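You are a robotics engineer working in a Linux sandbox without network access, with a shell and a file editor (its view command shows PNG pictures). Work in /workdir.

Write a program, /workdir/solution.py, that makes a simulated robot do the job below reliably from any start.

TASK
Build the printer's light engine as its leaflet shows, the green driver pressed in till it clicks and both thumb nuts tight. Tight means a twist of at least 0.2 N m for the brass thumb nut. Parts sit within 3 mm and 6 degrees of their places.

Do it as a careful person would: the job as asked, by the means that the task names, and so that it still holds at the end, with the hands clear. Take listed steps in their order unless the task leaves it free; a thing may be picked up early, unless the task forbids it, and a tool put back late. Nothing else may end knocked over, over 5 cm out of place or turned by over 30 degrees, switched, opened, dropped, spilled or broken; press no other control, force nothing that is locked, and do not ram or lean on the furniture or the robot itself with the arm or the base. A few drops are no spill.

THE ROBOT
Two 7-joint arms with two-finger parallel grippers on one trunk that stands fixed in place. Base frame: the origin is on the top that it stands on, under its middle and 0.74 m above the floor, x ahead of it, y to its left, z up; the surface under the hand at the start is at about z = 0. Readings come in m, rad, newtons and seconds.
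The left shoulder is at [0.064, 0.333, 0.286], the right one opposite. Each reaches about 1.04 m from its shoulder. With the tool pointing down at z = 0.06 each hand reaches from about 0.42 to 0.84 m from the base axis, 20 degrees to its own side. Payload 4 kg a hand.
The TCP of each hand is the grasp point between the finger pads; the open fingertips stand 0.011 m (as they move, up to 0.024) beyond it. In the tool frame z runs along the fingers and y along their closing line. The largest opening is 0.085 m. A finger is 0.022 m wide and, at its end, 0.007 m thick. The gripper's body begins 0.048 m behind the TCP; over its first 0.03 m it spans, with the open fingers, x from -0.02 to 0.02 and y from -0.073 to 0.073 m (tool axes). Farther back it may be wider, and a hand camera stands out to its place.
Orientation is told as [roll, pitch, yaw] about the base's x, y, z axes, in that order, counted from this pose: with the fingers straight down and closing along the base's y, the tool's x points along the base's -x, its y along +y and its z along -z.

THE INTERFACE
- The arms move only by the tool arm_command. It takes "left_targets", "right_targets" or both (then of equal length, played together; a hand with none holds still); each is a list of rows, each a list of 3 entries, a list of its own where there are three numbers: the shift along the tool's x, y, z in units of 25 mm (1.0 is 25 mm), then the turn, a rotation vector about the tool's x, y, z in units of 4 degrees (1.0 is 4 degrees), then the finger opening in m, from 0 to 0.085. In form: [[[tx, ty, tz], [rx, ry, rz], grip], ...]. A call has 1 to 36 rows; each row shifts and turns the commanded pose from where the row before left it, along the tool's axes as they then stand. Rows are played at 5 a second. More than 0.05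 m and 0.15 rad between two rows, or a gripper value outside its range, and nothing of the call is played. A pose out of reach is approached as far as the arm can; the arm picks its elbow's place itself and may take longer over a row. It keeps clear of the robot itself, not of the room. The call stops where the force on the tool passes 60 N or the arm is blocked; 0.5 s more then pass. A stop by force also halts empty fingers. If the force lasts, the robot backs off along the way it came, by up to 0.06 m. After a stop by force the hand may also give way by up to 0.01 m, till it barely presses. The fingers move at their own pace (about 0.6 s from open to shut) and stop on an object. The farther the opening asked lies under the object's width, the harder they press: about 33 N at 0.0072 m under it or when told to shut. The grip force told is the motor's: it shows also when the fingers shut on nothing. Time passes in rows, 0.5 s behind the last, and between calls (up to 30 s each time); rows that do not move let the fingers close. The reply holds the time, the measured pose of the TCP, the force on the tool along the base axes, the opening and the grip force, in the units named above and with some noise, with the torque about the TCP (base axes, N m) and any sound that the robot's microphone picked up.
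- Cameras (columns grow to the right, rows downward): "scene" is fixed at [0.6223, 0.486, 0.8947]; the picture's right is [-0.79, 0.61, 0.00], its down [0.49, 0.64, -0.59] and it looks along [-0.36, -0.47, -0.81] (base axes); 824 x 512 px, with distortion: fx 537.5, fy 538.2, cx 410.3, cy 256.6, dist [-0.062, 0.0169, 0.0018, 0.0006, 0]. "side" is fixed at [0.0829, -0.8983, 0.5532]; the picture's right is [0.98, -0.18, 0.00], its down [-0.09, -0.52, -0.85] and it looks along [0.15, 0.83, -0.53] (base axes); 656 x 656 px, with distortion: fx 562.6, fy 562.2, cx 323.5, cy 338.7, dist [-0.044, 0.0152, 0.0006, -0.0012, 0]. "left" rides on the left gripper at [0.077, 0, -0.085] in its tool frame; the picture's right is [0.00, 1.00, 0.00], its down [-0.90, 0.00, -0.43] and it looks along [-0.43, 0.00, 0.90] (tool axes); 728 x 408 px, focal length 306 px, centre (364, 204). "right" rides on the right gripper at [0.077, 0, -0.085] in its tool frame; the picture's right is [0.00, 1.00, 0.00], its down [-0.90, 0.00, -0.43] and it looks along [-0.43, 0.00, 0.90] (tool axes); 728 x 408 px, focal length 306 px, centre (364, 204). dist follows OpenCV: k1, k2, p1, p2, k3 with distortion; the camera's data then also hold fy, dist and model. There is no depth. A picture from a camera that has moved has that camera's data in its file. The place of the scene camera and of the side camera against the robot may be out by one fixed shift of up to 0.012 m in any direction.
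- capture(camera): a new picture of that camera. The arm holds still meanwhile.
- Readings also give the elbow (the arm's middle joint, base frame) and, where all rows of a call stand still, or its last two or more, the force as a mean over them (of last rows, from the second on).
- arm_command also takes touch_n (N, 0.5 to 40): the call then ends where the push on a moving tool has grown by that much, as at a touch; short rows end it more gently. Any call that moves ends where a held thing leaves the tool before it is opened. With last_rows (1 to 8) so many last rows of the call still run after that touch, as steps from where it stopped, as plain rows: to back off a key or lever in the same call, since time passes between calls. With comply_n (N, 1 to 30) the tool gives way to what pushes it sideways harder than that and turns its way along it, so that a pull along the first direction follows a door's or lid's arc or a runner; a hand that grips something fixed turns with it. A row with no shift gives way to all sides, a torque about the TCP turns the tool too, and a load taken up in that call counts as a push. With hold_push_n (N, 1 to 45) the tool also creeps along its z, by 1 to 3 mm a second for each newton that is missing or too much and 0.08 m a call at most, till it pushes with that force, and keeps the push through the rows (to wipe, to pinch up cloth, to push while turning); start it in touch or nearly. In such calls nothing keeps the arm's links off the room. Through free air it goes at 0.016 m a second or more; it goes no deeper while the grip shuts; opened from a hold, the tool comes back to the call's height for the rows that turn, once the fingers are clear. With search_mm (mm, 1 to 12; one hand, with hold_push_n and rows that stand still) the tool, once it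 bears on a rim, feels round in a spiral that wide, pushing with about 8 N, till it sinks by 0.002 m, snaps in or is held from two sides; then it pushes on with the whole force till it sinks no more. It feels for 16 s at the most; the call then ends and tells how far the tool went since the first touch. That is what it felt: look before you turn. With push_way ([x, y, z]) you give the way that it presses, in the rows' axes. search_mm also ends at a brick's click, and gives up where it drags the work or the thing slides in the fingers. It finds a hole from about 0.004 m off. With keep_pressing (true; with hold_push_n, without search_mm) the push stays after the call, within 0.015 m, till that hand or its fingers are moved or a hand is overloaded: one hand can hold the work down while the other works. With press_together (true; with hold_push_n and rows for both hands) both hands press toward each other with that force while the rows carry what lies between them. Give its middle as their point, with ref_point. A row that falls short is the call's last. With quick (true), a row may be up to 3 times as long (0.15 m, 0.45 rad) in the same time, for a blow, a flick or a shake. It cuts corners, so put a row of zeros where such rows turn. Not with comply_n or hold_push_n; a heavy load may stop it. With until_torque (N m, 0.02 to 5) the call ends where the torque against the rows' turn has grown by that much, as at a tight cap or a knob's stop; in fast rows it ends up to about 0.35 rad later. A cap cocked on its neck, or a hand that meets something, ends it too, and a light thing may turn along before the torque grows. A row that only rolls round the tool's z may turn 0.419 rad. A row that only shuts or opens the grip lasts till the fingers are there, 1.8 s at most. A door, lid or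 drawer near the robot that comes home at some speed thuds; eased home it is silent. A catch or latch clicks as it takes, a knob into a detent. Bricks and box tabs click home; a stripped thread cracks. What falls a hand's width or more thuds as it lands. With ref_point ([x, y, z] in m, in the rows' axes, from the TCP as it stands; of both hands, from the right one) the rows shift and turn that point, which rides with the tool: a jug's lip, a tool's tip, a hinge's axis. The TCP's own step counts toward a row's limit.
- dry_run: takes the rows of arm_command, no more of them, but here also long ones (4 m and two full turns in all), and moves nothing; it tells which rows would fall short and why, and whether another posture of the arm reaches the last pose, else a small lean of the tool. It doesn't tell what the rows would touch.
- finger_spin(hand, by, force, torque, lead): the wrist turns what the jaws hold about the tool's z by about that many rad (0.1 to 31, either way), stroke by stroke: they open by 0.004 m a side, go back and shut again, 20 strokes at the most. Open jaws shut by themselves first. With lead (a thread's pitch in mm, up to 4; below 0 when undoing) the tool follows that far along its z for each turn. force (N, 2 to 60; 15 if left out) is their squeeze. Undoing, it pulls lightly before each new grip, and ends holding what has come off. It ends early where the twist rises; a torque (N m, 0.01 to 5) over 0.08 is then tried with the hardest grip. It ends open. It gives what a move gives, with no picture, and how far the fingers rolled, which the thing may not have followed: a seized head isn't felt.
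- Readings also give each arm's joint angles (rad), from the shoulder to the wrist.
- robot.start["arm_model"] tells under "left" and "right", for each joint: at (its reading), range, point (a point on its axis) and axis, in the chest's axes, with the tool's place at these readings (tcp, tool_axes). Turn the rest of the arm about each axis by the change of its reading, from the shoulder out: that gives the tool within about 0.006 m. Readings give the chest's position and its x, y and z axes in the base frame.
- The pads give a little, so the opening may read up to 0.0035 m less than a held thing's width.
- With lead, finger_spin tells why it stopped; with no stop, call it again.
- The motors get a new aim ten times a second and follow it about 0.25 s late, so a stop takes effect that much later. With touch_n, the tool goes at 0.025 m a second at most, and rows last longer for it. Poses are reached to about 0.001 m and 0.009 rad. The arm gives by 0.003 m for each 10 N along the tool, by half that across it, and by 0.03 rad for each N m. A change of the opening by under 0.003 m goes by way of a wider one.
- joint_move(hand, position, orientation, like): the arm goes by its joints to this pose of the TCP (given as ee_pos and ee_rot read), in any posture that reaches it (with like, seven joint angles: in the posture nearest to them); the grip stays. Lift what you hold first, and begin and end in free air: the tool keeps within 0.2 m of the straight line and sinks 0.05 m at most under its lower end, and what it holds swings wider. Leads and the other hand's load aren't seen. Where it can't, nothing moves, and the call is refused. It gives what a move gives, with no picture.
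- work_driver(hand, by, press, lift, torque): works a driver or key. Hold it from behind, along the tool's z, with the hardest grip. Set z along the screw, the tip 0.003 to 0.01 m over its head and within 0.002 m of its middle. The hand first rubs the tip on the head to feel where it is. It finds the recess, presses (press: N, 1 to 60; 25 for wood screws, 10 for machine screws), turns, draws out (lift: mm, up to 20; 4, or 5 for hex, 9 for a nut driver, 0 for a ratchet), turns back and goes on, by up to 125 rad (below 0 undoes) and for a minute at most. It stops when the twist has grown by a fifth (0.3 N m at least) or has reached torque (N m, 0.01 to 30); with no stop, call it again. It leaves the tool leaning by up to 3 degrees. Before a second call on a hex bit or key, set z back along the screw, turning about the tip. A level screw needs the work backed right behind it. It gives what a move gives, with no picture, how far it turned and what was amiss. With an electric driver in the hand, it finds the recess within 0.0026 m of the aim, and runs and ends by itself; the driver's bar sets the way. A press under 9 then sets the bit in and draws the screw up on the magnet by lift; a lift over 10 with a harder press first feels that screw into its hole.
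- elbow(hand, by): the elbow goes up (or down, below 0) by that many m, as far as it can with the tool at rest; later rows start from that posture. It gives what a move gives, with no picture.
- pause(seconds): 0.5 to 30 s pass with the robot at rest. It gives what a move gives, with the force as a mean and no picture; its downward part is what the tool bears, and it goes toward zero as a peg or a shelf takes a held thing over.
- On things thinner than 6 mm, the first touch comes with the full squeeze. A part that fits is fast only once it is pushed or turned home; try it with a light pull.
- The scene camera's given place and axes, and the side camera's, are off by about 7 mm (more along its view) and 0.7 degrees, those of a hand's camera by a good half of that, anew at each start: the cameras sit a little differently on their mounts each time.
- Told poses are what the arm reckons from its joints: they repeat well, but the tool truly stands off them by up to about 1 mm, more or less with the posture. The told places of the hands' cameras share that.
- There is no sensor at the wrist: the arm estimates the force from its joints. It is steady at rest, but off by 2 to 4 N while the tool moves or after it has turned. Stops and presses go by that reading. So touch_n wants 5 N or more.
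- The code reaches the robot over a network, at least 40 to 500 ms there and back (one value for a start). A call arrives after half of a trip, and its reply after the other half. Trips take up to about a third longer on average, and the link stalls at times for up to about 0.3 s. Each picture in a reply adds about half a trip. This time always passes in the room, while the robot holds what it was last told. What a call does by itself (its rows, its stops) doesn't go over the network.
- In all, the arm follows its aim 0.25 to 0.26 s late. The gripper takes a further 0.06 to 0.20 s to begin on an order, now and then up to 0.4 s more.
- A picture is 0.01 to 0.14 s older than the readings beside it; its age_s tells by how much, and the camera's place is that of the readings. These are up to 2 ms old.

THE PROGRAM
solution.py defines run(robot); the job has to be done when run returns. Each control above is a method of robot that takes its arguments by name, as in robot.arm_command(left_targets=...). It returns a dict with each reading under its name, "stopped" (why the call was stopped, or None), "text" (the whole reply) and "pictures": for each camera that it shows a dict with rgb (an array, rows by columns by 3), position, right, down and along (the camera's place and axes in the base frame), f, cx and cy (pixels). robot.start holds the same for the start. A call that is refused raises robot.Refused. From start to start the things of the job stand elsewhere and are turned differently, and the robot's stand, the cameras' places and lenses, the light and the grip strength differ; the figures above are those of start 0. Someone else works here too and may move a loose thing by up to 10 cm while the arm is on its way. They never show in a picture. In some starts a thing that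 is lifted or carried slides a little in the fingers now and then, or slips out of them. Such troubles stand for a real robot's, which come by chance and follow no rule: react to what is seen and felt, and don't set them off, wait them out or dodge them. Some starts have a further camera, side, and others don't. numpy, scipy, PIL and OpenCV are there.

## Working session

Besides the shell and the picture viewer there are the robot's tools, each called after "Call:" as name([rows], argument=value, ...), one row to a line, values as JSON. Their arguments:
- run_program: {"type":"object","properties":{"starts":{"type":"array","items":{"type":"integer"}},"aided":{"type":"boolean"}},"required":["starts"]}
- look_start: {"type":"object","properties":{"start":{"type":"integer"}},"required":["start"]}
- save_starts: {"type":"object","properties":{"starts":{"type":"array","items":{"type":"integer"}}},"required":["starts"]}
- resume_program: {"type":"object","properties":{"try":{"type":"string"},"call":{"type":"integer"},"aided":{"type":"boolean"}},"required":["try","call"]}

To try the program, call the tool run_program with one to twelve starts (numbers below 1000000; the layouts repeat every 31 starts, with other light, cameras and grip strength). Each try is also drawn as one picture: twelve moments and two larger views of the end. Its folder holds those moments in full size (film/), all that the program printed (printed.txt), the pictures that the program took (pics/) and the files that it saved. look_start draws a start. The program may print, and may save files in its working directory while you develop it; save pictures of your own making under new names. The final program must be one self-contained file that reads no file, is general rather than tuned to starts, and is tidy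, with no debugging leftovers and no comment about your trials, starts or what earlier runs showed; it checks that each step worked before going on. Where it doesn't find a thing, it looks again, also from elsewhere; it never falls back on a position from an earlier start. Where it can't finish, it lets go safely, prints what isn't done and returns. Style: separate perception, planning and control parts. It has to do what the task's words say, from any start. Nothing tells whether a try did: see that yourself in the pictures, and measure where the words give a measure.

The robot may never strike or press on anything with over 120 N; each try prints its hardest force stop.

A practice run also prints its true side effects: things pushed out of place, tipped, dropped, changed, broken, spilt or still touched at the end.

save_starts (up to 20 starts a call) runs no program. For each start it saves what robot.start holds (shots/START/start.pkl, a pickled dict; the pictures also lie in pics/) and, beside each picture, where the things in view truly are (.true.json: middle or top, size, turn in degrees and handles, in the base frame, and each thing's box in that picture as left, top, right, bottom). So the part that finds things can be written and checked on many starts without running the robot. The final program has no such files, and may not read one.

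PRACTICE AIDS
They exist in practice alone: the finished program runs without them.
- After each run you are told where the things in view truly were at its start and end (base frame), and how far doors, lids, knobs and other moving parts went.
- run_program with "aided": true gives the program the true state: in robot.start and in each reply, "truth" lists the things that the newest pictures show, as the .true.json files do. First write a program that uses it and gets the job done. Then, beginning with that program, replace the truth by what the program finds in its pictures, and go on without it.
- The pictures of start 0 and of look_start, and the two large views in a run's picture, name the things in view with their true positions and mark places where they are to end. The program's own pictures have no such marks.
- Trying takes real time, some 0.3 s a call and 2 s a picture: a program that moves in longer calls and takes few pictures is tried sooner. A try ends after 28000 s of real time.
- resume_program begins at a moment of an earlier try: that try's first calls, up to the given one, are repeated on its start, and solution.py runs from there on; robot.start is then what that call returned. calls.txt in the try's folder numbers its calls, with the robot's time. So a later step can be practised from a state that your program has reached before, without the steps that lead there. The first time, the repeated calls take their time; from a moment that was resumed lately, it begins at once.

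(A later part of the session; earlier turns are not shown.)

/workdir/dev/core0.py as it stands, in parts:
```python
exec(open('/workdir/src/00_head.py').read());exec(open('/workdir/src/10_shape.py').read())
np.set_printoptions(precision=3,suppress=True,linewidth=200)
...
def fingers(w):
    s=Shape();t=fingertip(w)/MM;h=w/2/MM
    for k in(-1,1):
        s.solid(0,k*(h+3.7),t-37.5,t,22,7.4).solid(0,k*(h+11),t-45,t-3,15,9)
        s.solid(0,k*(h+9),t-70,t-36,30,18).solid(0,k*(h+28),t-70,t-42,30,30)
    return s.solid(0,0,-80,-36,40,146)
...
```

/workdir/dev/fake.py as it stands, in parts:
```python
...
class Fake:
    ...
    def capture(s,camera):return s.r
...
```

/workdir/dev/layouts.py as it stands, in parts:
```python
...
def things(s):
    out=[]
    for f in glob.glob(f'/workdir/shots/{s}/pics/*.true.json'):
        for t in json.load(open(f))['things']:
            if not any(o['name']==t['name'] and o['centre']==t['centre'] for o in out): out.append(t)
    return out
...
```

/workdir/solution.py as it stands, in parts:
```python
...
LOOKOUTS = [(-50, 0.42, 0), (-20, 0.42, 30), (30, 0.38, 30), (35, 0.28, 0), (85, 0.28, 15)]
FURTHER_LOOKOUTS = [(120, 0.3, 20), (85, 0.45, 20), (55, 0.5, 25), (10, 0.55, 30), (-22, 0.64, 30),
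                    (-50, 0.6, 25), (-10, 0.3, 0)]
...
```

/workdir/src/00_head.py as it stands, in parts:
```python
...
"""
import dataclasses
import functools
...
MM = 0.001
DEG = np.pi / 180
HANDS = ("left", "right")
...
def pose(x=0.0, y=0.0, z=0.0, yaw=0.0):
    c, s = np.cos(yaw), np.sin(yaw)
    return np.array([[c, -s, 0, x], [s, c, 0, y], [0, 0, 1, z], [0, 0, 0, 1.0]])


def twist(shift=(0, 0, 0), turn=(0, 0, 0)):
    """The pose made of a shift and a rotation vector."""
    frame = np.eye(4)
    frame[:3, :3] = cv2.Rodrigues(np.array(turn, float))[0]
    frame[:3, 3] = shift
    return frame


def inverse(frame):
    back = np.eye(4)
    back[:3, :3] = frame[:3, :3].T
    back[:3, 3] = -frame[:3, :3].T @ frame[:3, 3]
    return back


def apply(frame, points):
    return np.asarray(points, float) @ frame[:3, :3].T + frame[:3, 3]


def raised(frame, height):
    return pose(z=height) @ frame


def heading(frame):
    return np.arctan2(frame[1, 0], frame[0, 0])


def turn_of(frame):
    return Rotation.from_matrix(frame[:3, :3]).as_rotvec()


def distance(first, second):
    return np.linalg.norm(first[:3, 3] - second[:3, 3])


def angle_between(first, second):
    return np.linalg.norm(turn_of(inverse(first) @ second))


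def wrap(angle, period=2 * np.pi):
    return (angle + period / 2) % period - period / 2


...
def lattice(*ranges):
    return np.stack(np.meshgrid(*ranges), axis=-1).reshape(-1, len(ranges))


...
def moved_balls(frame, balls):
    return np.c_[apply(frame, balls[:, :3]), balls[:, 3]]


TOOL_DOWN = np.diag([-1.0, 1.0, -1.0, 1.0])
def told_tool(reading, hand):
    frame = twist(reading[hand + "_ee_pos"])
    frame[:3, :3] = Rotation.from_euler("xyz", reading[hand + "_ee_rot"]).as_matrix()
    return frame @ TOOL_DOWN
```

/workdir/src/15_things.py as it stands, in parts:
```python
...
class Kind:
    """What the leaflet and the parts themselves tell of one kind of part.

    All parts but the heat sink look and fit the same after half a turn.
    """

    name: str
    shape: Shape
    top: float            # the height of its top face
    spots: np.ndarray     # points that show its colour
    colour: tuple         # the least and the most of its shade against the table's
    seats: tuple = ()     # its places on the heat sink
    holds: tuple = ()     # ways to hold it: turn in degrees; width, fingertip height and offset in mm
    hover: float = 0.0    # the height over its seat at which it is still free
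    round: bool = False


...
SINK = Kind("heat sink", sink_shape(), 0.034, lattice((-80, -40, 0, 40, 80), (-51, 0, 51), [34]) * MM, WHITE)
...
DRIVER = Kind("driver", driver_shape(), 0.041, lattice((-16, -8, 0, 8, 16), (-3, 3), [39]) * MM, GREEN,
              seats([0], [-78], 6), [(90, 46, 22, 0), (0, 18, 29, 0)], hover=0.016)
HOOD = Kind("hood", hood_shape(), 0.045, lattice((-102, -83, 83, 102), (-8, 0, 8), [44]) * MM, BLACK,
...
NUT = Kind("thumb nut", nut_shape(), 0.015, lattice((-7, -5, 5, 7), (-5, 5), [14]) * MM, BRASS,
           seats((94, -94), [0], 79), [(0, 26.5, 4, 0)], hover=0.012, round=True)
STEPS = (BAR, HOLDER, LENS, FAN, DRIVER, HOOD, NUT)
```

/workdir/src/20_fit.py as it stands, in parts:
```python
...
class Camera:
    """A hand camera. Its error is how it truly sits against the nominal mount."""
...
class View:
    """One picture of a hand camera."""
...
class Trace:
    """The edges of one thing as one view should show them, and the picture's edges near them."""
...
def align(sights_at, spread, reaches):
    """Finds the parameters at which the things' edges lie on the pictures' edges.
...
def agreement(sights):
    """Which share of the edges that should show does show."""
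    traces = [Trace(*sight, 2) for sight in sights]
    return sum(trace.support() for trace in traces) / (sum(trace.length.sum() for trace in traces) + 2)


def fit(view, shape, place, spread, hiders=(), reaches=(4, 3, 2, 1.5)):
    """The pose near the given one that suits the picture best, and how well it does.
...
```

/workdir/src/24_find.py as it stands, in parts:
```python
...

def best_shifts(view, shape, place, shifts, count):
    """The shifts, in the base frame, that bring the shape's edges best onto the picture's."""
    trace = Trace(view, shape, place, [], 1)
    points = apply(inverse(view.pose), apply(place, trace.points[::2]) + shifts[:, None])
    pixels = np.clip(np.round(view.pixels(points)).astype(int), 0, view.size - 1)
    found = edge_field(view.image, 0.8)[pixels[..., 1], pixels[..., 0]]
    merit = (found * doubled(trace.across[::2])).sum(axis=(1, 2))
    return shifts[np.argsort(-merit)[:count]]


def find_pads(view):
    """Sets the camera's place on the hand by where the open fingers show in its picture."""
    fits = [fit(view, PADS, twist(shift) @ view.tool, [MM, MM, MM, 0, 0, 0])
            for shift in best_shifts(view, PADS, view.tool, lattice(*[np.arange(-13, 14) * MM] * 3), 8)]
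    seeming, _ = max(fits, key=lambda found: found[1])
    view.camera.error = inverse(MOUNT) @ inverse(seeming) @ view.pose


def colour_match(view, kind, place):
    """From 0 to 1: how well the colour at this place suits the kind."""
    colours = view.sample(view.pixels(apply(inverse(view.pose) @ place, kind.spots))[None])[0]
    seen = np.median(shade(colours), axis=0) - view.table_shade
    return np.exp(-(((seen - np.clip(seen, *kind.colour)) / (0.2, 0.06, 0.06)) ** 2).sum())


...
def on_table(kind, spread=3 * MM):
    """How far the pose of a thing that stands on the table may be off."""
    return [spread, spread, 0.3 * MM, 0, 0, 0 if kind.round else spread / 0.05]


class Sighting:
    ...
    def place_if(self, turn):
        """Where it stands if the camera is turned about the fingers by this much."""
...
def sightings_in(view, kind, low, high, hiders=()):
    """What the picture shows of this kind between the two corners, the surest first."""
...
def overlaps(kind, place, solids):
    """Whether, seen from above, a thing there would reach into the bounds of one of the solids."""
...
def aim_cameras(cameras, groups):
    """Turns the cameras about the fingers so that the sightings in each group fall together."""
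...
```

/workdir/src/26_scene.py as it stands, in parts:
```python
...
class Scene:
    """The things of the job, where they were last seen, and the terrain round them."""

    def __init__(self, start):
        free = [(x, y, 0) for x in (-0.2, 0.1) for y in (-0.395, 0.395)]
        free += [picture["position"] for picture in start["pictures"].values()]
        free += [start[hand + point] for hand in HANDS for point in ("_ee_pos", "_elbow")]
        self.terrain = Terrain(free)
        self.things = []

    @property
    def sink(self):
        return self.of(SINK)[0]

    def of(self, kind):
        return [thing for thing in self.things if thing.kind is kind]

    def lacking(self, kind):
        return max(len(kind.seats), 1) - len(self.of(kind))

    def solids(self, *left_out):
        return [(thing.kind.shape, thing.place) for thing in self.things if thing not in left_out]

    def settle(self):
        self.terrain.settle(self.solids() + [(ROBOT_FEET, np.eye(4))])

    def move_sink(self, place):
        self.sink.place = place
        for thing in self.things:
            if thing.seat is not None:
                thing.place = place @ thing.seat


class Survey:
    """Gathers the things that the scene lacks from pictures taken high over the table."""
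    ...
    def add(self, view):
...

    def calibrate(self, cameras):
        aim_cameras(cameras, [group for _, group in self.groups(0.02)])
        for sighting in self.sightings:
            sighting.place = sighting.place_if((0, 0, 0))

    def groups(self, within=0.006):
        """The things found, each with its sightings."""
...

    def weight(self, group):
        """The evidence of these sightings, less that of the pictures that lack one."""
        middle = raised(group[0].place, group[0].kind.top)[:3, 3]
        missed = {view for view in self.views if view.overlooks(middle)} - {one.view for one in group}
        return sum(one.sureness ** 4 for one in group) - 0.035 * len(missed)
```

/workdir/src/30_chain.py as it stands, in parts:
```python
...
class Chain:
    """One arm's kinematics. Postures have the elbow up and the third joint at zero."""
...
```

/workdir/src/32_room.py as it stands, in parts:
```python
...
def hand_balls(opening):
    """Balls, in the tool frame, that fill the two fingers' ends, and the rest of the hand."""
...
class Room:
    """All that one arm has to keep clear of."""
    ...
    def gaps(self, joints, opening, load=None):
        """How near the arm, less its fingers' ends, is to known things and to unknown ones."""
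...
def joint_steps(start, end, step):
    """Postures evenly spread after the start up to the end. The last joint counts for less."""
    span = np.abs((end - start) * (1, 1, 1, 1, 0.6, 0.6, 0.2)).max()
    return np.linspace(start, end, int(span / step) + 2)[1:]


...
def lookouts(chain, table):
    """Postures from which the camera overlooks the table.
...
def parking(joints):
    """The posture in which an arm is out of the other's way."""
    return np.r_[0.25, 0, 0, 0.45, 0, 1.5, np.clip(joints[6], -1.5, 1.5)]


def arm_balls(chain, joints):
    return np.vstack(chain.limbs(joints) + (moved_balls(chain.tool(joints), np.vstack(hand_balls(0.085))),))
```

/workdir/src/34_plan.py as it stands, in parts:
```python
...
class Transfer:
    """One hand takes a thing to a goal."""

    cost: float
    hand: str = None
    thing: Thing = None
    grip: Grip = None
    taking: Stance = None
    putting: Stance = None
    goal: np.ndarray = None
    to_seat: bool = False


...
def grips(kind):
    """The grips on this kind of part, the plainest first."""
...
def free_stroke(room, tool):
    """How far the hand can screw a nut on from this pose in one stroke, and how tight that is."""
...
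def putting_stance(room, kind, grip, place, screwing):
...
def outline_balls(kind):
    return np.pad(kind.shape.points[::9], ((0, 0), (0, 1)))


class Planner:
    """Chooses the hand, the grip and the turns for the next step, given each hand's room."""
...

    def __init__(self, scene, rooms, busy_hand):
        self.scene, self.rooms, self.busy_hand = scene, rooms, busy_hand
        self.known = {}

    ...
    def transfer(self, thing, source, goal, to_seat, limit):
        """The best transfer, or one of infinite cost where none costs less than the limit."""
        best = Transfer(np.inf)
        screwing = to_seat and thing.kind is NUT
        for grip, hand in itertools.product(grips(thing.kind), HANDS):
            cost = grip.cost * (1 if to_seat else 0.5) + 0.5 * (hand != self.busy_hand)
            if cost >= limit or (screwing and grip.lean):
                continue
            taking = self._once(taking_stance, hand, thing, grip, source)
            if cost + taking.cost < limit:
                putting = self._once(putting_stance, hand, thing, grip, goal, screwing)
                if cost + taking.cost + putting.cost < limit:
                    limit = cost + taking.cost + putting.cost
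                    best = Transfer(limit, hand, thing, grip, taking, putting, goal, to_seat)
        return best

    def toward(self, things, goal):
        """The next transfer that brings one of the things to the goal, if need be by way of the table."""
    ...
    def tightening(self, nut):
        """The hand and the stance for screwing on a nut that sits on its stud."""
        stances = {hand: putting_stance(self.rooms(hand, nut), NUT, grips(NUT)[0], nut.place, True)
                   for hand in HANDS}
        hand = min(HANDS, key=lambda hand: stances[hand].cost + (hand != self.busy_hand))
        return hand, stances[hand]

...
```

View /workdir/start0/pics/000_scene.png

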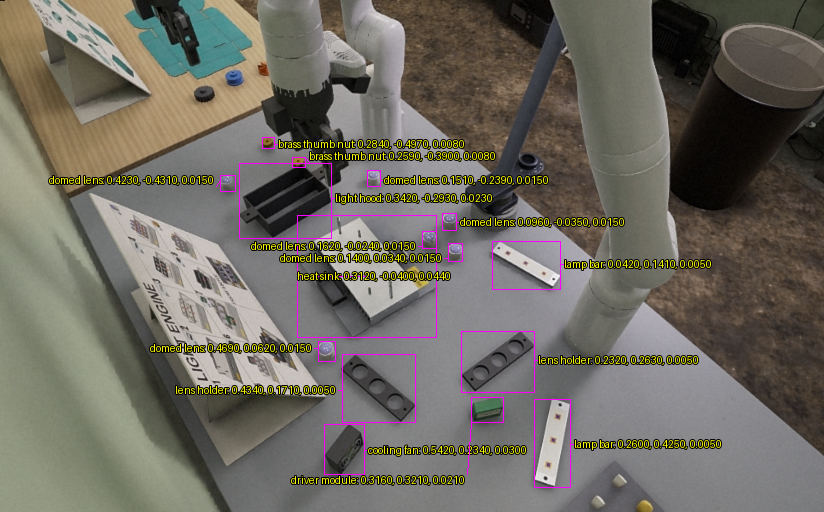

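```bash
cd /workdir && df -h . | tail -1; du -sh runs shots; ls runs/016_start0/pics | head; cat runs/016_start0/pics/$(ls runs/016_start0/pics | grep json | tail -1) | head -c 900; echo; head -12 runs/016_start0/calls.txt; cut -c1-250 runs/011_start0/printed.txt | head -22; grep -h "commanded pose now" runs/012_start0/printed.txt | cut -c100-500; grep -h -i "snap" runs/0{08,09,10}_start0/printed.txt | cut -c1-400
```

```text
/dev/vda        252G  2.3G   79G   3% /
739M	runs
122M	shots
000_left.json
000_left.png
000_right.json
000_right.png
000_scene.json
000_scene.png
000_side.json
000_side.png
008_left.json
008_left.png
{"position": [0.431, -0.2638, 0.4457], "right": [0.1761, -0.9843, 0.0013], "down": [-0.8897, -0.1586, 0.4281], "along": [-0.4211, -0.0765, -0.9038], "f": 306.5, "cx": 364.0, "cy": 204.0, "age_s": 0.041}
1 2.8 s joint_move
2 5.3 s joint_move
3 6.7 s pause
4 14.3 s joint_move
5 15.6 s pause
6 16.0 s capture
7 19.3 s joint_move
8 20.7 s pause
9 21.1 s capture
10 24.6 s joint_move
11 25.9 s pause
12 26.3 s capture
--- hood
r travel 227.4 z184.2 err [ 0.1 -0.6 -0.1] [ 0. -3. -1.] F [3.5, 3.4, -1.7] [-0.65, 0.39, -0.1] w 0.0852 0.0 None []
r go 229.2 z94.5 err [-0.5 -0.2  0.2] [ 0.  0. -2.] F [2.9, 2.3, -0.4] [-0.46, 0.33, -0.1] w 0.0192 0.0 None []
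r go 231.4 z54.6 err [-0.1 -0.3  0. ] [0. 0. 4.] F [2.6, 3.7, -2.7] [-0.69, 0.24, -0.11] w 0.0192 0.1 None []
r grip 232.8 z54.2 err [-0.3 -0.2 -0.4] [ 0.  0. -1.] F [3.3, 3.0, -2.4] [-0.53, 0.35, -0.14] w 0.0027 28.3 None []
r go 235.1 z185.0 err [ 0.1 -0.3  0.4] [ 0. -2. -1.] F [4.3, 3.1, -2.9] [-0.61, 0.48, -0.21] w 0.0027 28.5 None []
r travel 243.0 z184.4 err [ 0.4 -0.2  0.1] [0. 2. 4.] F [2.3, 0.9, -1.6] [-0.32, 0.23, -0.09] w 0.0027 28.0 None []
r go 244.8 z112.3 err [-0.3 -0.7 -0. ] [0. 2. 4.] F [1.7, 1.7, -0.4] [-0.48, 0.21, -0.08] w 0.0027 28.0 None []
  held [-0.69  0.18 -0.05  0.13 -0.08  0.03] 0.631377104944259 sink [-0.5225 -0.1023 -0.1677  0.4108] 0.668591197694661 off [-1.67  0.25 24.38  0.24 -0.08  0.27]
r go 246.7 z108.3 err [ 0.2 -0.   0. ] [2. 4. 4.] F [1.8, 1.6, 0.0] [-0.36, 0.21, -0.15] w 0.0027 28.5 None []
  held [-0.69  0.22 -0.14  0.14 -0.1   0.02] 0.611911506086557 sink [-0.3891 -0.361  -0.4634  2.4334] 0.6613280363742158 off [ 0.14 -0.06 20.56  0.27 -0.09  0.14]
r insert 250.7 z88.1 err [0.7 0.2 3.8] [-0.  2.  4.] F [-0.8, 1.2, 4.0] [-0.28, 0.02, 0.06] w 0.0027 28.2 None []
  off [ 0.31 -0.69  0.04  0.14  0.02  0.09]
r grip 253.2 z88.1 err [0.7 0.1 3.8] [2. 2. 4.] F [0.5, 0.7, -1.8] [-0.12, 0.09, -0.09] w 0.0099 0.1 None []
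r go 254.8 z115.2 err [ 0.5 -0.3  0.9] [2. 2. 4.] F [-0.1, 0.3, -4.3] [-0.11, -0.04, -0.04] w 0.0099 0.0 None []
  truth [0.312, -0.04, 0.057] 87.0 0 want [ 0.3112 -0.0402  0.0335] 87.13942612132641
r go 256.6 z171.1 err [ 0.2 -0.   1.1] [2. 2. 6.] F [1.6, 0.9, -2.6] [-0.18, 0.27, 0.08] w 0.0099 0.1 None []
r travel 270.9 z140.3 err [0.4 0.  0.3] [ 3. -2. -0.] F [0.2, 3.1, -2.0] [-0.51, 0.12, 0.03] w 0.0099 0.0 None []
r go 272.8 z29.5 err [ 0.   0.2 -0.5] [ 3. -0. -0.] F [2.8, 1.1, -1.1] [-0.26, 0.4, 0.12] w 0.0603 0.0 None []
r go 275.0 z131.0 err [0.  0.9 1. ] [ 3. -2. -0.] F [1.1, 1.5, -3.3] [-0.31, 0.24, -0.14] w 0.0603 0.1 None []
r travel 280.6 z139.7 err [ 0.4 -0.3 -0.3] [ 0.  2. -2.] F [1.7, 2.9, -4.3] [-0.48, 0.23, -0.02] w 0.0603 0.0 None []
r go 282.4 z29.9 err [ 0.2  0.  -0.1] [ 2.  4. -1.] F [1.4, 1.6, -3.2] [-0.25, 0.17, -0.02] w 0.0603 0.0 None []
0.0261 32.3 stopped in row 4 (right hand): the force on the tool changed by as much as was asked; the commanded pose now lies on the row's line, as far along as the tool got []
l push 146.4 z50.0 err [ 0.3 -0.4 -4.8] [ 2. -2. -0.] F [1.3, 3.1, 20.9] [0.14, 0.24, 0.12] w 0.0459 32.1 None ['heard: snap']
```

```bash
cd /workdir && python3 - <<'E'
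import re
p='src/24_find.py';s=open(p).read()
s=s.replace('''def best_shifts(view, shape, place, shifts, count):''','''def best_shifts(view, shape, place, shifts, count, hiders=()):''').replace("trace = Trace(view, shape, place, [], 1)\n    points","trace = Trace(view, shape, place, list(hiders), 1)\n    points")
open(p,'w').write(s)
p='src/00_head.py';s=open(p).read()
s=s.replace('''def turn_of(frame):''','''def flattened(frame):
    """The same pose, but upright on the table."""
    return pose(frame[0, 3], frame[1, 3], 0, heading(frame))


def tilt(frame):
    return np.arccos(np.clip(frame[2, 2], -1, 1))


def turn_of(frame):''')
open(p,'w').write(s)
E
cat > src/28_track.py <<'E'


def best_fit(fits):
    return max(fits, key=lambda found: found[1])


def find_near(view, kind, place, hiders, within):
    """The best pose for an upright thing that may be a little off, and how well it suits the picture."""
    steps = np.linspace(-within, within, 13)
    shifts = best_shifts(view, kind.shape, place, lattice(steps, steps, [0]), 2, hiders)
    return best_fit(fit(view, kind.shape, twist(shift) @ place, on_table(kind, within / 2), hiders)
                    for shift in [(0, 0, 0), *shifts])


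def find_again(view, scene, thing, load=()):
    """Where a thing stands on the table now, or None. Someone may have moved it."""
    kind, others = thing.kind, scene.solids(thing)
    hiders = others + list(load)
    place, agreed = find_near(view, kind, thing.place, hiders, 6 * MM)
    sureness = agreed * colour_match(view, kind, place)
    if sureness < 0.5:
        loose = scene.solids(thing, *scene.seated)
        for other in sightings_in(view, kind, place[:2, 3] - 0.12, place[:2, 3] + 0.12, hiders):
            if other.sureness > sureness and not overlaps(kind, other.place, loose):
                place, sureness = other.place, other.sureness
    return place if sureness > 0.3 else None


def find_held(view, kind, held):
    """The pose, in the tool frame, of the part between the fingers. It may have slid or swung."""
    def fit_from(guess):
        def sights_at(change):
            return [(view, kind.shape, view.tool @ twist(change[:3], change[3:]) @ guess, [])]

        sights = sights_at(align(sights_at, (MM, 0.5 * MM, MM, 0.003, 0.01, 0.003), (4, 3, 2, 1.5)))
        return inverse(view.tool) @ sights[0][2], agreement(sights)

    best, agreed = fit_from(held)
    if agreed < 0.7:
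        slides = lattice(np.arange(-12, 13), [0], np.arange(-4, 13)) * MM @ view.tool[:3, :3].T
        guesses = []
        for swing in np.array([0, 3, -3, 7, -7, 12, -12, 20, -20]) * DEG:
            swung = view.tool @ twist(turn=(0, swing, 0)) @ held
            guesses.append(inverse(view.tool) @ twist(best_shifts(view, kind.shape, swung, slides, 1)[0]) @ swung)
        best, agreed = best_fit([(best, agreed + 0.05), *map(fit_from, guesses)])
    return best


def is_seated(view, scene, thing, goal):
    """Whether the picture shows the thing at its goal."""
    spread = [2 * MM] * 3 + [0.03, 0.03, 0 if thing.kind.round else 0.03]
    place, agreed = fit(view, thing.kind.shape, goal, spread, scene.solids(thing))
    middle = pose(z=thing.kind.top / 2)
    return agreed > 0.3 and distance(place @ middle, goal @ middle) < 2.5 * MM and angle_between(place, goal) < 4 * DEG
E
python3 - <<'E'
p='/workdir/src/26_scene.py';s=open(p).read()
s=s.replace('''    def of(self, kind):''','''    @property
    def seated(self):
        return [thing for thing in self.things if thing.seat is not None]

    def of(self, kind):''')
s=s.replace('''        self.things = []

''','''        self.things = []
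        self.vacant = []

''',1)
s=s.replace('''    def move_sink(self, place):''','''    def lose(self, thing):
        self.things.remove(thing)
        self.vacant.append(thing)

    def move_sink(self, place):''')
s=s.replace('''    def weight(self, group):''','''    def is_sure(self):
        """Whether all that is lacking has been seen well."""
        sure = [group for _, group in self.groups() if len(group) > 1 and self.weight(group) > 0.18]
        return len(sure) == sum(map(self.scene.lacking, self.kinds))

    def weight(self, group):''')
s=s.replace('''        return sum(one.sureness ** 4 for one in group) - 0.035 * len(missed)''','''        disproved = [gone for gone in self.scene.vacant
                     if gone.kind is group[0].kind and distance(gone.place, group[0].place) < 0.01]
        return (sum(one.sureness ** 4 for one in group) - 0.035 * len(missed)) / (1 + 2 * len(disproved))''')
open(p,'w').write(s)
p='/workdir/src/34_plan.py';s=open(p).read()
s=s.replace('''    putting: Stance = None
    goal: np.ndarray = None
''','''    putting: Stance = None
    goal: np.ndarray = None
''')
open(p,'w').write(s)
E
cat > src/40_arm.py <<'E'


# =============================================================================
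# CONTROL
# =============================================================================

class Trouble(Exception):
    """A step did not work."""


class Arm:
    """One arm with its gripper and camera."""

    def __init__(self, robot, hand):
        self.robot, self.hand = robot, hand
        self.chain, self.camera = Chain(robot.start, hand), Camera(robot.start, hand)
        self.opening = 0.085
        self.tool = self.joints = self.width = None
        self._note(robot.start)

    def _note(self, reply):
        self.tool = told_tool(reply, self.hand)
        self.joints = np.array(reply[self.hand + "_joint angles"])
        self.width = reply[self.hand + "_grip_width"]
        return reply

    def _call(self, control, **arguments):
        try:
            return self._note(control(**arguments))
        except self.robot.Refused as refusal:
            raise Trouble(f"the robot refused a move ({refusal})") from refusal

    def view(self, reply):
        return View(self.camera, reply["pictures"][self.hand], self.width)

    def look(self):
        view = self.view(self.robot.capture(camera=self.hand))
        self.tool = view.tool
        return view

    def follow(self, route):
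        """Goes through the postures by the joints, and comes to rest."""
        for posture in route:
            for joints in joint_steps(self.joints, posture, 1.1):
                aim = self.chain.tool(joints)
                angles = Rotation.from_matrix((aim @ TOOL_DOWN)[:3, :3]).as_euler("xyz")
                stopped = self._call(self.robot.joint_move, hand=self.hand, position=aim[:3, 3].tolist(),
                                     orientation=angles.tolist(), like=joints.tolist())["stopped"]
                if stopped:
                    raise Trouble(f"the arm stopped on its way ({stopped})")
        self._call(self.robot.pause, seconds=0.5)

    def _play(self, goal, step, still=0, **options):
        """Plays the rows of a straight way to the goal, then rows that stand still."""
        change = inverse(self.tool) @ goal
        shift, turn = change[:3, 3], turn_of(change)
        count = min(int(max(np.linalg.norm(shift) / step, np.linalg.norm(turn) / 0.14)) + 1, 36 - still)
        rows = [[(apply(twist(turn=-turn * i / count), shift) / count / 0.025).tolist(),
                 (turn / count / (4 * DEG)).tolist(), self.opening] for i in range(count)]
        rows += [[[0, 0, 0], [0, 0, 0], self.opening]] * still
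        return self._call(self.robot.arm_command, **{self.hand + "_targets": rows}, **options)

    def move(self, goal, step=0.02):
        """Goes straight through free air."""
        stopped = self._play(goal, step, still=1)["stopped"]
        if stopped or distance(self.tool, goal) > 0.01:
            raise Trouble(f"the hand didn't get there ({stopped or 'out of reach'})")

    def feel(self, goal, step=2 * MM):
        """Goes slowly toward the goal, and stops at a touch."""
        self._play(goal, step, touch_n=10)

    def press(self, force, rows, **options):
        """Presses straight down, and returns the reply's text."""
        down = (-self.tool[2, :3]).tolist()
        return self._play(self.tool, MM, rows, hold_push_n=force, push_way=down, **options)["text"]

    def set_fingers(self, opening):
        self.opening = float(np.clip(opening, 0, 0.085))
        self._play(self.tool, MM)

    def holds(self, width):
        """Whether the fingers are shut on something this wide."""
        return self.opening < width and self.width > MM and abs(self.width - width) < 4 * MM

    def spin(self, angle, torque):
        """Screws the nut between the fingers on. Tells how far they rolled and whether it's tight."""
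        reply = self._call(self.robot.finger_spin, hand=self.hand, by=angle, force=15, torque=torque, lead=1)
        self.opening = self.width
        tight = "torque asked for" in (reply["stopped"] or "")
        if reply["stopped"] and not tight:
            raise Trouble(f"the nut didn't turn ({reply['stopped']})")
        return reply["fingers rolled"], tight
E
cat > src/42_crew.py <<'E'


class Crew:
    """The two arms. One works at a time, while the other is parked."""

    def __init__(self, robot, scene):
        self.scene = scene
        self.arms = {hand: Arm(robot, hand) for hand in HANDS}
        self.arm = self.arms["left"]
        self.parked = set()

    def _other(self, hand):
        return self.arms[HANDS[hand == HANDS[0]]]

    def room(self, hand, *left_out, once_parked=False):
        other = self._other(hand)
        joints = parking(other.joints) if once_parked and other not in self.parked else other.joints
        return Room(self.arms[hand].chain, self.scene.terrain, self.scene.solids(*left_out),
                    arm_balls(other.chain, joints))

    def use(self, hand):
        """Makes this hand the working one."""
        other = self._other(hand)
        if other not in self.parked:
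            self.arm = other
            self.travel(parking(other.joints))
        self.arm, self.parked = self.arms[hand], {other}
        return self.arm

    def travel(self, joints, load=None):
        arm = self.arm
        route = None if joints is None else self.room(arm.hand).route(arm.joints, joints, round(arm.width, 3), load)
        if route is None:
            raise Trouble("no way is clear for the arm")
        arm.follow(route)

    def go_above(self, tool, load=None):
        self.travel(self.arm.chain.posture(self.room(self.arm.hand).above(tool)), load)

    def rise(self, tool):
        """Goes up to the pose above this one, first of all straight up."""
        above = self.room(self.arm.hand).above(tool)
        if distance(above, raised(tool, LIFT)) > MM:
            self.arm.move(raised(tool, NEAR))
        self.arm.move(above)

    def _look_round(self, survey, table):
        for hand in sorted(HANDS, key=lambda hand: hand != self.arm.hand):
            arm = self.use(hand)
            for joints in lookouts(arm.chain, table):
                room, opening = self.room(hand), round(arm.width, 3)
                roomy = min(room.gaps(joints, opening, hand_balls(opening)[0])) > 0.02
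                route = roomy and room.route(arm.joints, joints, opening)
                if route:
                    arm.follow(route)
                    survey.add(arm.look())
                    self.scene.settle()

    def survey(self, start=None):
        """Looks for all that the scene lacks. Given the start, it also calibrates the cameras."""
        survey = Survey(self.scene)
        first_views = [arm.view(start) for arm in self.arms.values()] if start else []
        for view in first_views:
            find_pads(view)
            survey.add(view)
        self.scene.settle()
        for table in (LOOKOUTS, FURTHER_LOOKOUTS):
            self._look_round(survey, table)
            if first_views:
                survey.calibrate(first_views)
            if survey.is_sure():
                break
        self.scene.things += [thing for thing, _ in survey.groups()]
        self.scene.settle()
E
python3 - <<'E'
p='/workdir/src/26_scene.py';s=open(p).read()
s=s.replace('''    def calibrate(self, cameras):
        aim_cameras(cameras, [group for _, group in self.groups(0.02)])
        for sighting in self.sightings:
            sighting.place = sighting.place_if((0, 0, 0))
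''','''    def calibrate(self, open_views):
        """Finds how the cameras sit, given a view of each with its fingers fully open."""
        self._aim([view.camera for view in open_views])
        for view in open_views:
            find_pads(view)
        self._aim([view.camera for view in open_views])

    def _aim(self, cameras):
        aim_cameras(cameras, [group for _, group in self.groups(0.02)])
        for sighting in self.sightings:
            sighting.place = sighting.place_if((0, 0, 0))
''')
open(p,'w').write(s)
E
cat > src/44_carry.py <<'E'


class Carry:
    """Carries out one transfer. While the thing is in the hand, it isn't part of the scene."""

    def __init__(self, crew, transfer):
        self.crew, self.scene, self.transfer = crew, crew.scene, transfer
        self.thing, self.kind, self.grip = transfer.thing, transfer.thing.kind, transfer.grip
        self.arm = crew.use(transfer.hand)
        self.held = None      # the thing's pose in the tool frame
        self.source = None    # and the pose that it was taken from

    def approach(self):
        """Goes over the thing and looks. Tells whether the plan still holds."""
        planned = self.thing.place
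        self.crew.go_above(planned @ self.transfer.taking.turn @ self.grip.frame)
        self._sight_thing()
        return distance(self.thing.place, planned) < 8 * MM and angle_between(self.thing.place, planned) < 6 * DEG

    def _sight_thing(self):
        found = find_again(self.arm.look(), self.scene, self.thing)
        if found is None:
            self.scene.lose(self.thing)
            raise Trouble(f"the {self.kind.name} isn't where it was")
        turn = 0 if self.kind.round else wrap(heading(found) - heading(self.thing.place), np.pi)
        self.thing.place = pose(found[0, 3], found[1, 3], 0, heading(self.thing.place) + turn)

    def take(self):
        arm, taking = self.arm, self.transfer.taking
        arm.opening = taking.opening
        arm.move(raised(self.thing.place @ taking.turn @ self.grip.frame, NEAR))
        self._sight_thing()
        self.source = self.thing.place @ taking.turn
        tool = self.source @ self.grip.frame
        if distance(arm.tool, raised(tool, NEAR)) > 5 * MM:
            raise Trouble(f"the {self.kind.name} has moved")
        arm.feel(tool, 5 * MM)
        if distance(arm.tool, tool) > 3 * MM:
            raise Trouble(f"the fingers met something on their way down to the {self.kind.name}")
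        arm.set_fingers(self.grip.width - 8 * MM)
        if not arm.holds(self.grip.width):
            raise Trouble(f"the fingers didn't get the {self.kind.name}")
        self.held = inverse(self.grip.frame)
        self.scene.things.remove(self.thing)
        self.crew.rise(tool)

    def _look(self):
        """Finds the thing in the hand anew, and returns the view."""
        if not self.arm.holds(self.grip.width):
            raise Trouble(f"the {self.kind.name} slipped out of the fingers")
        view = self.arm.look()
        self.held = find_held(view, self.kind, self.held)
        return view

    def _bring_over(self, goal, screwing=False):
        """Carries the thing to above the goal, and tells which way round it is to go there."""
        stance = putting_stance(self.crew.room(self.arm.hand), self.kind, self.grip, goal, screwing)
        if stance.turn is None:
            raise Trouble(f"the hand can't bring the {self.kind.name} to its place")
        self.crew.go_above(goal @ stance.turn @ self.grip.frame, moved_balls(self.held, outline_balls(self.kind)))
        return stance.turn

    def _sight_sink(self):
        """Finds the thing in the hand and the heat sink in one picture."""
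        view = self._look()
        found = find_again(view, self.scene, self.scene.sink, [(self.kind.shape, view.tool @ self.held)])
        if found is None:
            raise Trouble("the heat sink isn't where it was")
        self.scene.move_sink(flattened(found))
        return found

    def _height_over(self, goal):
        return (inverse(goal) @ self.arm.tool @ self.held)[2, 3]

    def _line_up(self, seat):
        """Brings the thing to just over its seat, by sight, and returns its goal."""
        goal = self.scene.sink.place @ seat
        for spare in (4 * MM, 0, 0, 0):
            self.arm.move(raised(goal, self.kind.hover + spare) @ inverse(self.held))
            goal = self._sight_sink() @ seat
            miss = inverse(goal) @ self.arm.tool @ self.held
            if np.hypot(*miss[:2, 3]) > 0.015:
                raise Trouble("the heat sink has moved")
            if np.hypot(*miss[:2, 3]) < 0.4 * MM and abs(heading(miss)) * self.kind.shape.radius < 0.4 * MM:
                break
        return goal

    def insert(self, seat):
        """Brings the thing into its seat, and keeps hold of it. Returns its pose on the heat sink."""
        for _ in range(3):
            planned = self.scene.sink.place
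            turned = seat @ self._bring_over(planned @ seat, self.kind is NUT)
            if distance(self._sight_sink() @ seat, planned @ seat) < 8 * MM:
                break
        deep_enough = self.kind.proud + 2 * MM
        for attempt in range(3):
            goal = self._line_up(turned)
            self.arm.feel(raised(goal, self.kind.proud - 4 * MM) @ inverse(self.held))
            if attempt and self._height_over(goal) > deep_enough:
                self.arm.press(10, 3, search_mm=3)
            self._look()
            if self._height_over(goal) < deep_enough:
                return turned
        raise Trouble(f"the {self.kind.name} doesn't go into its seat")

    def click_in(self):
        if not any("snap" in self.arm.press(force, 10) for force in (20, 28)):
            raise Trouble(f"the {self.kind.name} didn't click")

    def let_go(self, seat=None):
        """Opens the fingers and goes up. The thing is part of the scene again."""
        tool = self.arm.tool
        self.arm.set_fingers(self.grip.width + LEAVE_SLACK)
        self.thing.place = flattened(tool @ self.held) if seat is None else self.scene.sink.place @ seat
        self.thing.seat, self.held = seat, None
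        self.scene.things.append(self.thing)
        self.arm.move(raised(tool, NEAR), 0.01)
        view = self.arm.look()
        self.crew.rise(tool)
        return view

    def set_down(self, spot):
        goal = spot @ self._bring_over(spot)
        self._look()
        self.arm.move(raised(goal, 0.012) @ inverse(self.held))
        self.arm.feel(raised(goal, -2 * MM) @ inverse(self.held))
        self.let_go()
E
cat > src/46_build.py <<'E'


RUN_ON = 25          # how far a thumb nut is screwed on before the other one is, in rad
TIGHT = 0.35         # the twist that the nuts get, in N m


class Builder:
    """Goes through the leaflet's steps."""

    def __init__(self, robot):
        self.start = robot.start
        self.scene = Scene(robot.start)
        self.crew = Crew(robot, self.scene)
        self.setbacks = collections.Counter()
        self.to_do = [(f"put a {kind.name} in its place", functools.partial(self.place, kind, seat))
                      for kind in STEPS for seat in kind.seats]
        self.to_do += [("tighten a thumb nut", functools.partial(self.tighten, index)) for index in (1, 0, 1)]

    def build(self):
        self.crew.survey(self.start)
        while self.to_do:
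            self.persist(self.to_do[0][1])
            del self.to_do[0]

    def persist(self, step):
        """Tries a step till it tells that it's done."""
        for _ in range(8):
            try:
                if step():
                    return
            except Trouble as trouble:
                print(f"Trouble: {trouble}.")
                self.back_off()
        raise Trouble("a step failed again and again")

    def back_off(self):
        arm = self.crew.arm
        arm.set_fingers(max(arm.opening, arm.width + LEAVE_SLACK))
        arm.feel(raised(arm.tool, max(0.2 - arm.tool[2, 3], 0)), 0.01)

    def planner(self):
        return Planner(self.scene, functools.partial(self.crew.room, once_parked=True),
                       self.crew.arm.hand, self.setbacks)

    def loose(self, kind):
        return [thing for thing in self.scene.of(kind) if thing.seat is None]

    def place(self, kind, seat):
        if self.scene.lacking(SINK) or self.scene.lacking(kind):
            self.crew.survey()
        if self.scene.lacking(SINK) or not self.loose(kind):
            raise Trouble(f"the heat sink or a {kind.name} isn't to be seen")
        transfer = self.planner().toward(self.loose(kind), self.scene.sink.place @ seat)
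        if transfer.hand is None:
            raise Trouble(f"no hand can bring a {kind.name} to its place")
        carry = Carry(self.crew, transfer)
        try:
            if not carry.approach():
                return False
            carry.take()
            if not transfer.to_seat:
                carry.set_down(transfer.goal)
                return False
            turned = carry.insert(seat)
            if kind is DRIVER:
                carry.click_in()
            if kind is NUT:
                self.screw(RUN_ON)
                seat = inverse(self.scene.sink.place) @ carry.arm.tool @ carry.held
                seat = pose(turned[0, 3], turned[1, 3], seat[2, 3])
            view = carry.let_go(seat)
            sink = find_again(view, self.scene, self.scene.sink)
            if sink is None or not is_seated(view, self.scene, transfer.thing, sink @ seat):
                print(f"the {kind.name} doesn't look seated")
            return True
        except Trouble:
            self.setbacks[transfer.thing, transfer.hand, transfer.grip] += 1
            if carry.held is not None and carry.arm.holds(transfer.grip.width):
                carry.arm.feel(raised(carry.arm.tool, max(0.2 - carry.arm.tool[2, 3], 0)), 0.01)
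                carry.set_down(carry.source)
            raise

    def screw(self, angle, *nut):
        """Screws the nut between the fingers on, stroke by stroke. Tells whether it has come tight."""
        arm = self.crew.arm
        first = arm.tool
        stroke = max(free_stroke(self.crew.room(arm.hand, *nut), first)[0], 0.4)
        for count in range(int(angle / stroke) + 1):
            if count:
                arm.move(arm.tool @ pose(yaw=-heading(inverse(first) @ arm.tool)))
            if arm.spin(stroke, TIGHT)[1]:
                return True
        return False

    def tighten(self, index):
        nut = self.scene.of(NUT)[index]
        hand, stance = self.planner().tightening(nut)
        if stance.turn is None:
            raise Trouble("no hand can get at the thumb nut")
        arm, grip = self.crew.use(hand), stance.turn @ grips(NUT)[0].frame
        planned = nut.place
        self.crew.go_above(planned @ grip)
        sink = find_again(arm.look(), self.scene, self.scene.sink)
        if sink is None:
            raise Trouble("the heat sink isn't where it was")
        self.scene.move_sink(flattened(sink))
        if distance(nut.place, planned) > 8 * MM:
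            return False
        arm.opening = grips(NUT)[0].width + PICK_SLACK
        arm.move(raised(nut.place @ grip, 0.02))
        place, agreed = find_near(arm.look(), NUT, nut.place, self.scene.solids(nut), 3 * MM)
        tool = twist(place[:3, 3] - nut.place[:3, 3]) @ nut.place @ grip
        arm.feel(tool, 5 * MM)
        if agreed < 0.3 or distance(arm.tool, tool) > 3 * MM:
            raise Trouble("the fingers didn't get round the thumb nut")
        tight = self.screw(45, nut)
        nut.seat = raised(nut.seat, arm.tool[2, 3] - tool[2, 3])
        self.scene.move_sink(self.scene.sink.place)
        self.crew.rise(arm.tool)
        return tight


def run(robot):
    builder = Builder(robot)
    try:
        builder.build()
        print("The light engine is built.")
    except Trouble as trouble:
        print(f"Giving up: {trouble}. Not done:", "; ".join(name for name, _ in builder.to_do) + ".")
E
python3 - <<'E'
p='/workdir/src/00_head.py';s=open(p).read()
s=s.replace("import dataclasses","import collections\nimport dataclasses");open(p,'w').write(s)
p='/workdir/src/15_things.py';s=open(p).read()
s=s.replace('''    round: bool = False''','''    proud: float = 0.0    # and at which it rests till it is pressed or screwed home
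    round: bool = False''').replace("(0, 18, 29, 0)], hover=0.016)","(0, 18, 29, 0)], hover=0.016, proud=0.004)").replace("[(0, 26.5, 4, 0)], hover=0.012,","[(0, 26.5, 4, 0)], hover=0.012, proud=0.007,")
open(p,'w').write(s)
p='/workdir/src/34_plan.py';s=open(p).read()
s=s.replace('''    def __init__(self, scene, rooms, busy_hand):
        self.scene, self.rooms, self.busy_hand = scene, rooms, busy_hand
''','''    def __init__(self, scene, rooms, busy_hand, setbacks):
        self.scene, self.rooms, self.busy_hand, self.setbacks = scene, rooms, busy_hand, setbacks
''').replace('''+ 0.5 * (hand != self.busy_hand)
''','''+ 0.5 * (hand != self.busy_hand)
            cost += 3 * self.setbacks[thing, hand, grip] ** 2
''')
open(p,'w').write(s)
E
grep -n "lens" -A14 runs/008_start0/printed.txt | cut -c1-200 | head -40; grep -h "held" runs/009_start0/printed.txt runs/010_start0/printed.txt | cut -c1-200
```

```text
35:--- lens
36-l travel 61.5 z165.3 err [ 0.8  0.2 -0.6] [-5.  0. -3.] F [-0.4, 2.5, -2.8] [-0.53, -0.13, -0.06] w 0.042 0.1 None []
37-l go 63.2 z75.5 err [ 0.1  0.4 -0.4] [ 0.  4. -4.] F [-0.2, 1.0, -1.9] [-0.21, -0.11, -0.02] w 0.0441 0.0 None []
38-l go 65.4 z36.1 err [ 0.   0.5 -0.1] [ 2.  4. -4.] F [-0.4, 2.0, -2.0] [-0.26, -0.1, 0.12] w 0.0441 0.2 None []
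39-l grip 67.3 z36.4 err [-0.1  0.5  0.2] [ 0.  4. -4.] F [0.3, 1.5, -1.1] [-0.17, 0.01, 0.09] w 0.0276 32.2 None []
40-l go 69.6 z166.4 err [-0.1  0.7  0.2] [ 0.  4. -4.] F [0.5, 1.0, -1.6] [-0.17, 0.12, -0.07] w 0.0276 32.2 None []
41-l travel 71.6 z166.4 err [ 0.  -0.2  0.5] [-2.  4.  2.] F [-0.3, 1.3, -2.4] [-0.15, 0.02, 0.01] w 0.0276 31.5 None []
42-l go 73.5 z95.8 err [-0.1 -0.2 -0.1] [-2.  4.  2.] F [1.2, 0.4, -3.2] [-0.07, 0.31, 0.0] w 0.0276 32.5 None []
43-  held [-0.58  0.2   0.49  0.   -0.59  0.  ] 0.8381972979015516 sink [-0.5828 -0.1356 -0.1843  1.9694] 0.737087700276523 off [-1.34  0.45 18.89  0.28 -0.52  0.02]
44-l go 75.2 z91.1 err [ 0.4 -0.  -0.1] [-4.  0. -0.] F [1.6, 0.5, -0.6] [-0.17, 0.24, 0.0] w 0.0276 32.2 None []
45-  held [-0.68  0.18  0.57 -0.03 -0.52 -0.  ] 0.8352285239534921 sink [-0.2546  0.0427 -0.2277 -0.4297] 0.7278708301542647 off [ 0.44  0.07 13.75  0.08  0.27  0.13]
46-l insert 78.7 z79.4 err [ 0.5 -0.2  6.2] [-4.  0. -0.] F [-0.7, 0.8, -0.2] [-0.15, -0.08, 0.06] w 0.0276 32.2 stopped in row 9 (left hand): the force on the tool changed by as much as was asked; th
47-  off [-0.02 -0.35  2.31 -0.03  0.28  0.11]
48-l grip 80.7 z79.3 err [-0.1  0.2 -0.1] [0. 0. 0.] F [-0.9, 0.5, -1.2] [-0.06, -0.12, 0.06] w 0.0345 0.0 None []
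49-l go 82.6 z109.8 err [-0.5  0.7  0.4] [0. 0. 0.] F [-0.2, -0.5, -1.3] [0.11, -0.17, -0.17] w 0.0345 0.0 None []
```

```bash
cd /workdir && cat > dev/wrap.py <<'E'


# ---- dev logging ----
import pickle, time, traceback, sys
np.set_printoptions(precision=3, suppress=True, linewidth=250)
_LOG = open('log.txt', 'w', buffering=1); _REC = open('rec.pkl', 'wb'); _S = dict(n=0, t=0, b=None, c=None, truth=[])
def _six(T): return np.r_[T[:3, 3] / MM, turn_of(T) / DEG].round(1)
def _log(*a): print(*a, file=_LOG)
def _rec(*a): pickle.dump(a, _REC); _REC.flush()
def _state():
    b, c = _S['b'], _S['c']
    return dict(things=[(t.kind.name, t.place, t.seat) for t in b.scene.things], cams={h: (a.camera.error, a.camera.offset) for h, a in b.crew.arms.items()},
                held=None if c is None or c.held is None else (c.kind.name, c.held), todo=len(b.to_do))
class _Spy:
    def __init__(s, r): s._r = r; s.start = r.start; s.Refused = r.Refused
    def __getattr__(s, name):
        f = getattr(s._r, name)
        def g(**k):
            h = k.get('hand') or k.get('camera') or ('left' if 'left_targets' in k else 'right' if 'right_targets' in k else _S['b'].crew.arm.hand)
            try: r = f(**k)
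            except s.Refused as e: _log('REFUSED', name, e); raise
            _S['n'] += 1
            if name == 'capture':
                _S['truth'] = r.get('truth', [])
                _rec('look', _S['n'], h, _S['b'].crew.arms[h].width if h in HANDS else 0, {a: b for a, b in r['pictures'][h].items() if a != 'rgb'}, _state(), _S['truth']); _log(_S['n'], 'look', h)
            elif name != 'dry_run':
                _S['t'] = r['time_s']
                ex = [l for l in r['text'].split('\n') if not l.startswith(('left_', 'right_', 'time_s', 'chest', 'stopped')) and 'joints allow' not in l]
                _log(_S['n'], r['time_s'], h[0], name[:9], ','.join(a[:5] for a in k if a in ('touch_n', 'hold_push_n', 'search_mm')), (np.array(r[h + '_ee_pos']) / MM).round(1), 'F', r[h + '_ft_force'], 'w', r[h + '_grip_width'],
                     *(['q', np.round(r[h + '_joint angles'], 2)] if name in ('pause', 'finger_spin') else []), (r['stopped'] or '')[:110], ex or '')
            return r
        return g
def _spy(owner, name, show):
    f = owner[name] if isinstance(owner, dict) else getattr(owner, name)
    def g(*a, **k):
        t = time.process_time(); r = f(*a, **k)
        try: m = show(r, *a, **k)
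        except Exception as e: m = 'spy error %r' % e
        if m is not None: _log('   ', name, m, '(%.1fs)' % (time.process_time() - t))
        return r
    if isinstance(owner, dict): owner[name] = g
    else: setattr(owner, name, g)
def _true(kind, P):
    key = kind.name.split()[-1]
    T = [t for t in _S['truth'] if key == t['name'].split()[-1] or key == 'driver' and key in t['name']]
    if not T: return ''
    t = min(T, key=lambda t: np.linalg.norm(t['centre'] - P[:3, 3])); c = apply(P, (0, 0, t['size'][2] / 2))
    return 'TRUE d%s yaw%.0f tilt%s' % (((t['centre'] - c) / MM).round(1), 0 if kind.round else wrap(t['yaw'] - heading(P) / DEG, 180), t['tilt'])
_G = globals()
_spy(_G, 'find_near', lambda r, v, k, P, *a: '%s %s a%.2f c%.2f %s' % (k.name, _six(inverse(P) @ r[0]), r[1], colour_match(v, k, r[0]), _true(k, r[0])))
_spy(_G, 'find_again', lambda r, v, s, t, *a: 'NONE' if r is None else 'MOVED %s' % _six(inverse(t.place) @ r) if distance(r, t.place) > .008 else None)
_spy(_G, 'find_held', lambda r, v, k, h, *a: '%s a%.2f %s' % (_six(r @ _S['c'].grip.frame), agreement([(v, k.shape, v.tool @ r, [])]), _true(k, v.tool @ r)))
def _seated(r, v, s, t, g):
    P, a = fit(v, t.kind.shape, g, [2 * MM] * 3 + [.03, .03, 0 if t.kind.round else .03], s.solids(t)); return '%s %s %s a%.2f %s' % (t.kind.name, r, _six(inverse(g) @ P), a, _true(t.kind, g))
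_spy(_G, 'is_seated', _seated)
_spy(Planner, 'toward', lambda r, *a: 'NO PLAN' if r.hand is None else '===== %s %s cost %.1f lean %.0f w%.0f op%.0f %s from %s' % (r.thing.kind.name, r.hand, r.cost, r.grip.lean / DEG, r.grip.width / MM, r.taking.opening / MM, 'seat' if r.to_seat else 'STAGE', _six(r.thing.place)))
_spy(Carry, '__init__', lambda r, c, *a: _S.update(c=c))
_spy(Builder, '__init__', lambda r, b, *a: _S.update(b=b))
_spy(Carry, '_height_over', lambda r, c, g: _six(inverse(g) @ c.arm.tool @ c.held))
_spy(Crew, 'survey', lambda r, c, *a, **k: (_rec('survey', _S['n'], c.scene.terrain.height, _state()), len(c.scene.things))[1])
_spy(Survey, 'is_sure', lambda r, s: '%s %s' % (r, [(t.kind.name.split()[-1], len(g), round(float(s.weight(g)), 2)) for t, g in s.groups()]))
_spy(Trouble, '__init__', lambda r, e, *a: '!!!!! %s' % (a,))
_run = run
def run(robot):
    t = time.time(); _rec('start', robot.start)
    try: _run(_Spy(robot))
    except Exception: print(traceback.format_exc()[-700:]); _log(traceback.format_exc())
    print('calls', _S['n'], 'sim', _S['t'], 'real %.0f cpu %.0f' % (time.time() - t, time.process_time()))
E
cat > dev/mk.sh <<'E'
#!/bin/bash
cd /workdir; cat src/*.py "$@" > solution.py; python3 -m pyflakes solution.py 2>/dev/null; python3 -c "import ast;ast.parse(open('solution.py').read())"; wc -l solution.py
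E
chmod +x dev/mk.sh; dev/mk.sh dev/wrap.py; cd /tmp && python3 -c "
exec(open('/workdir/solution.py').read())"
```

```text
1790 solution.py
```

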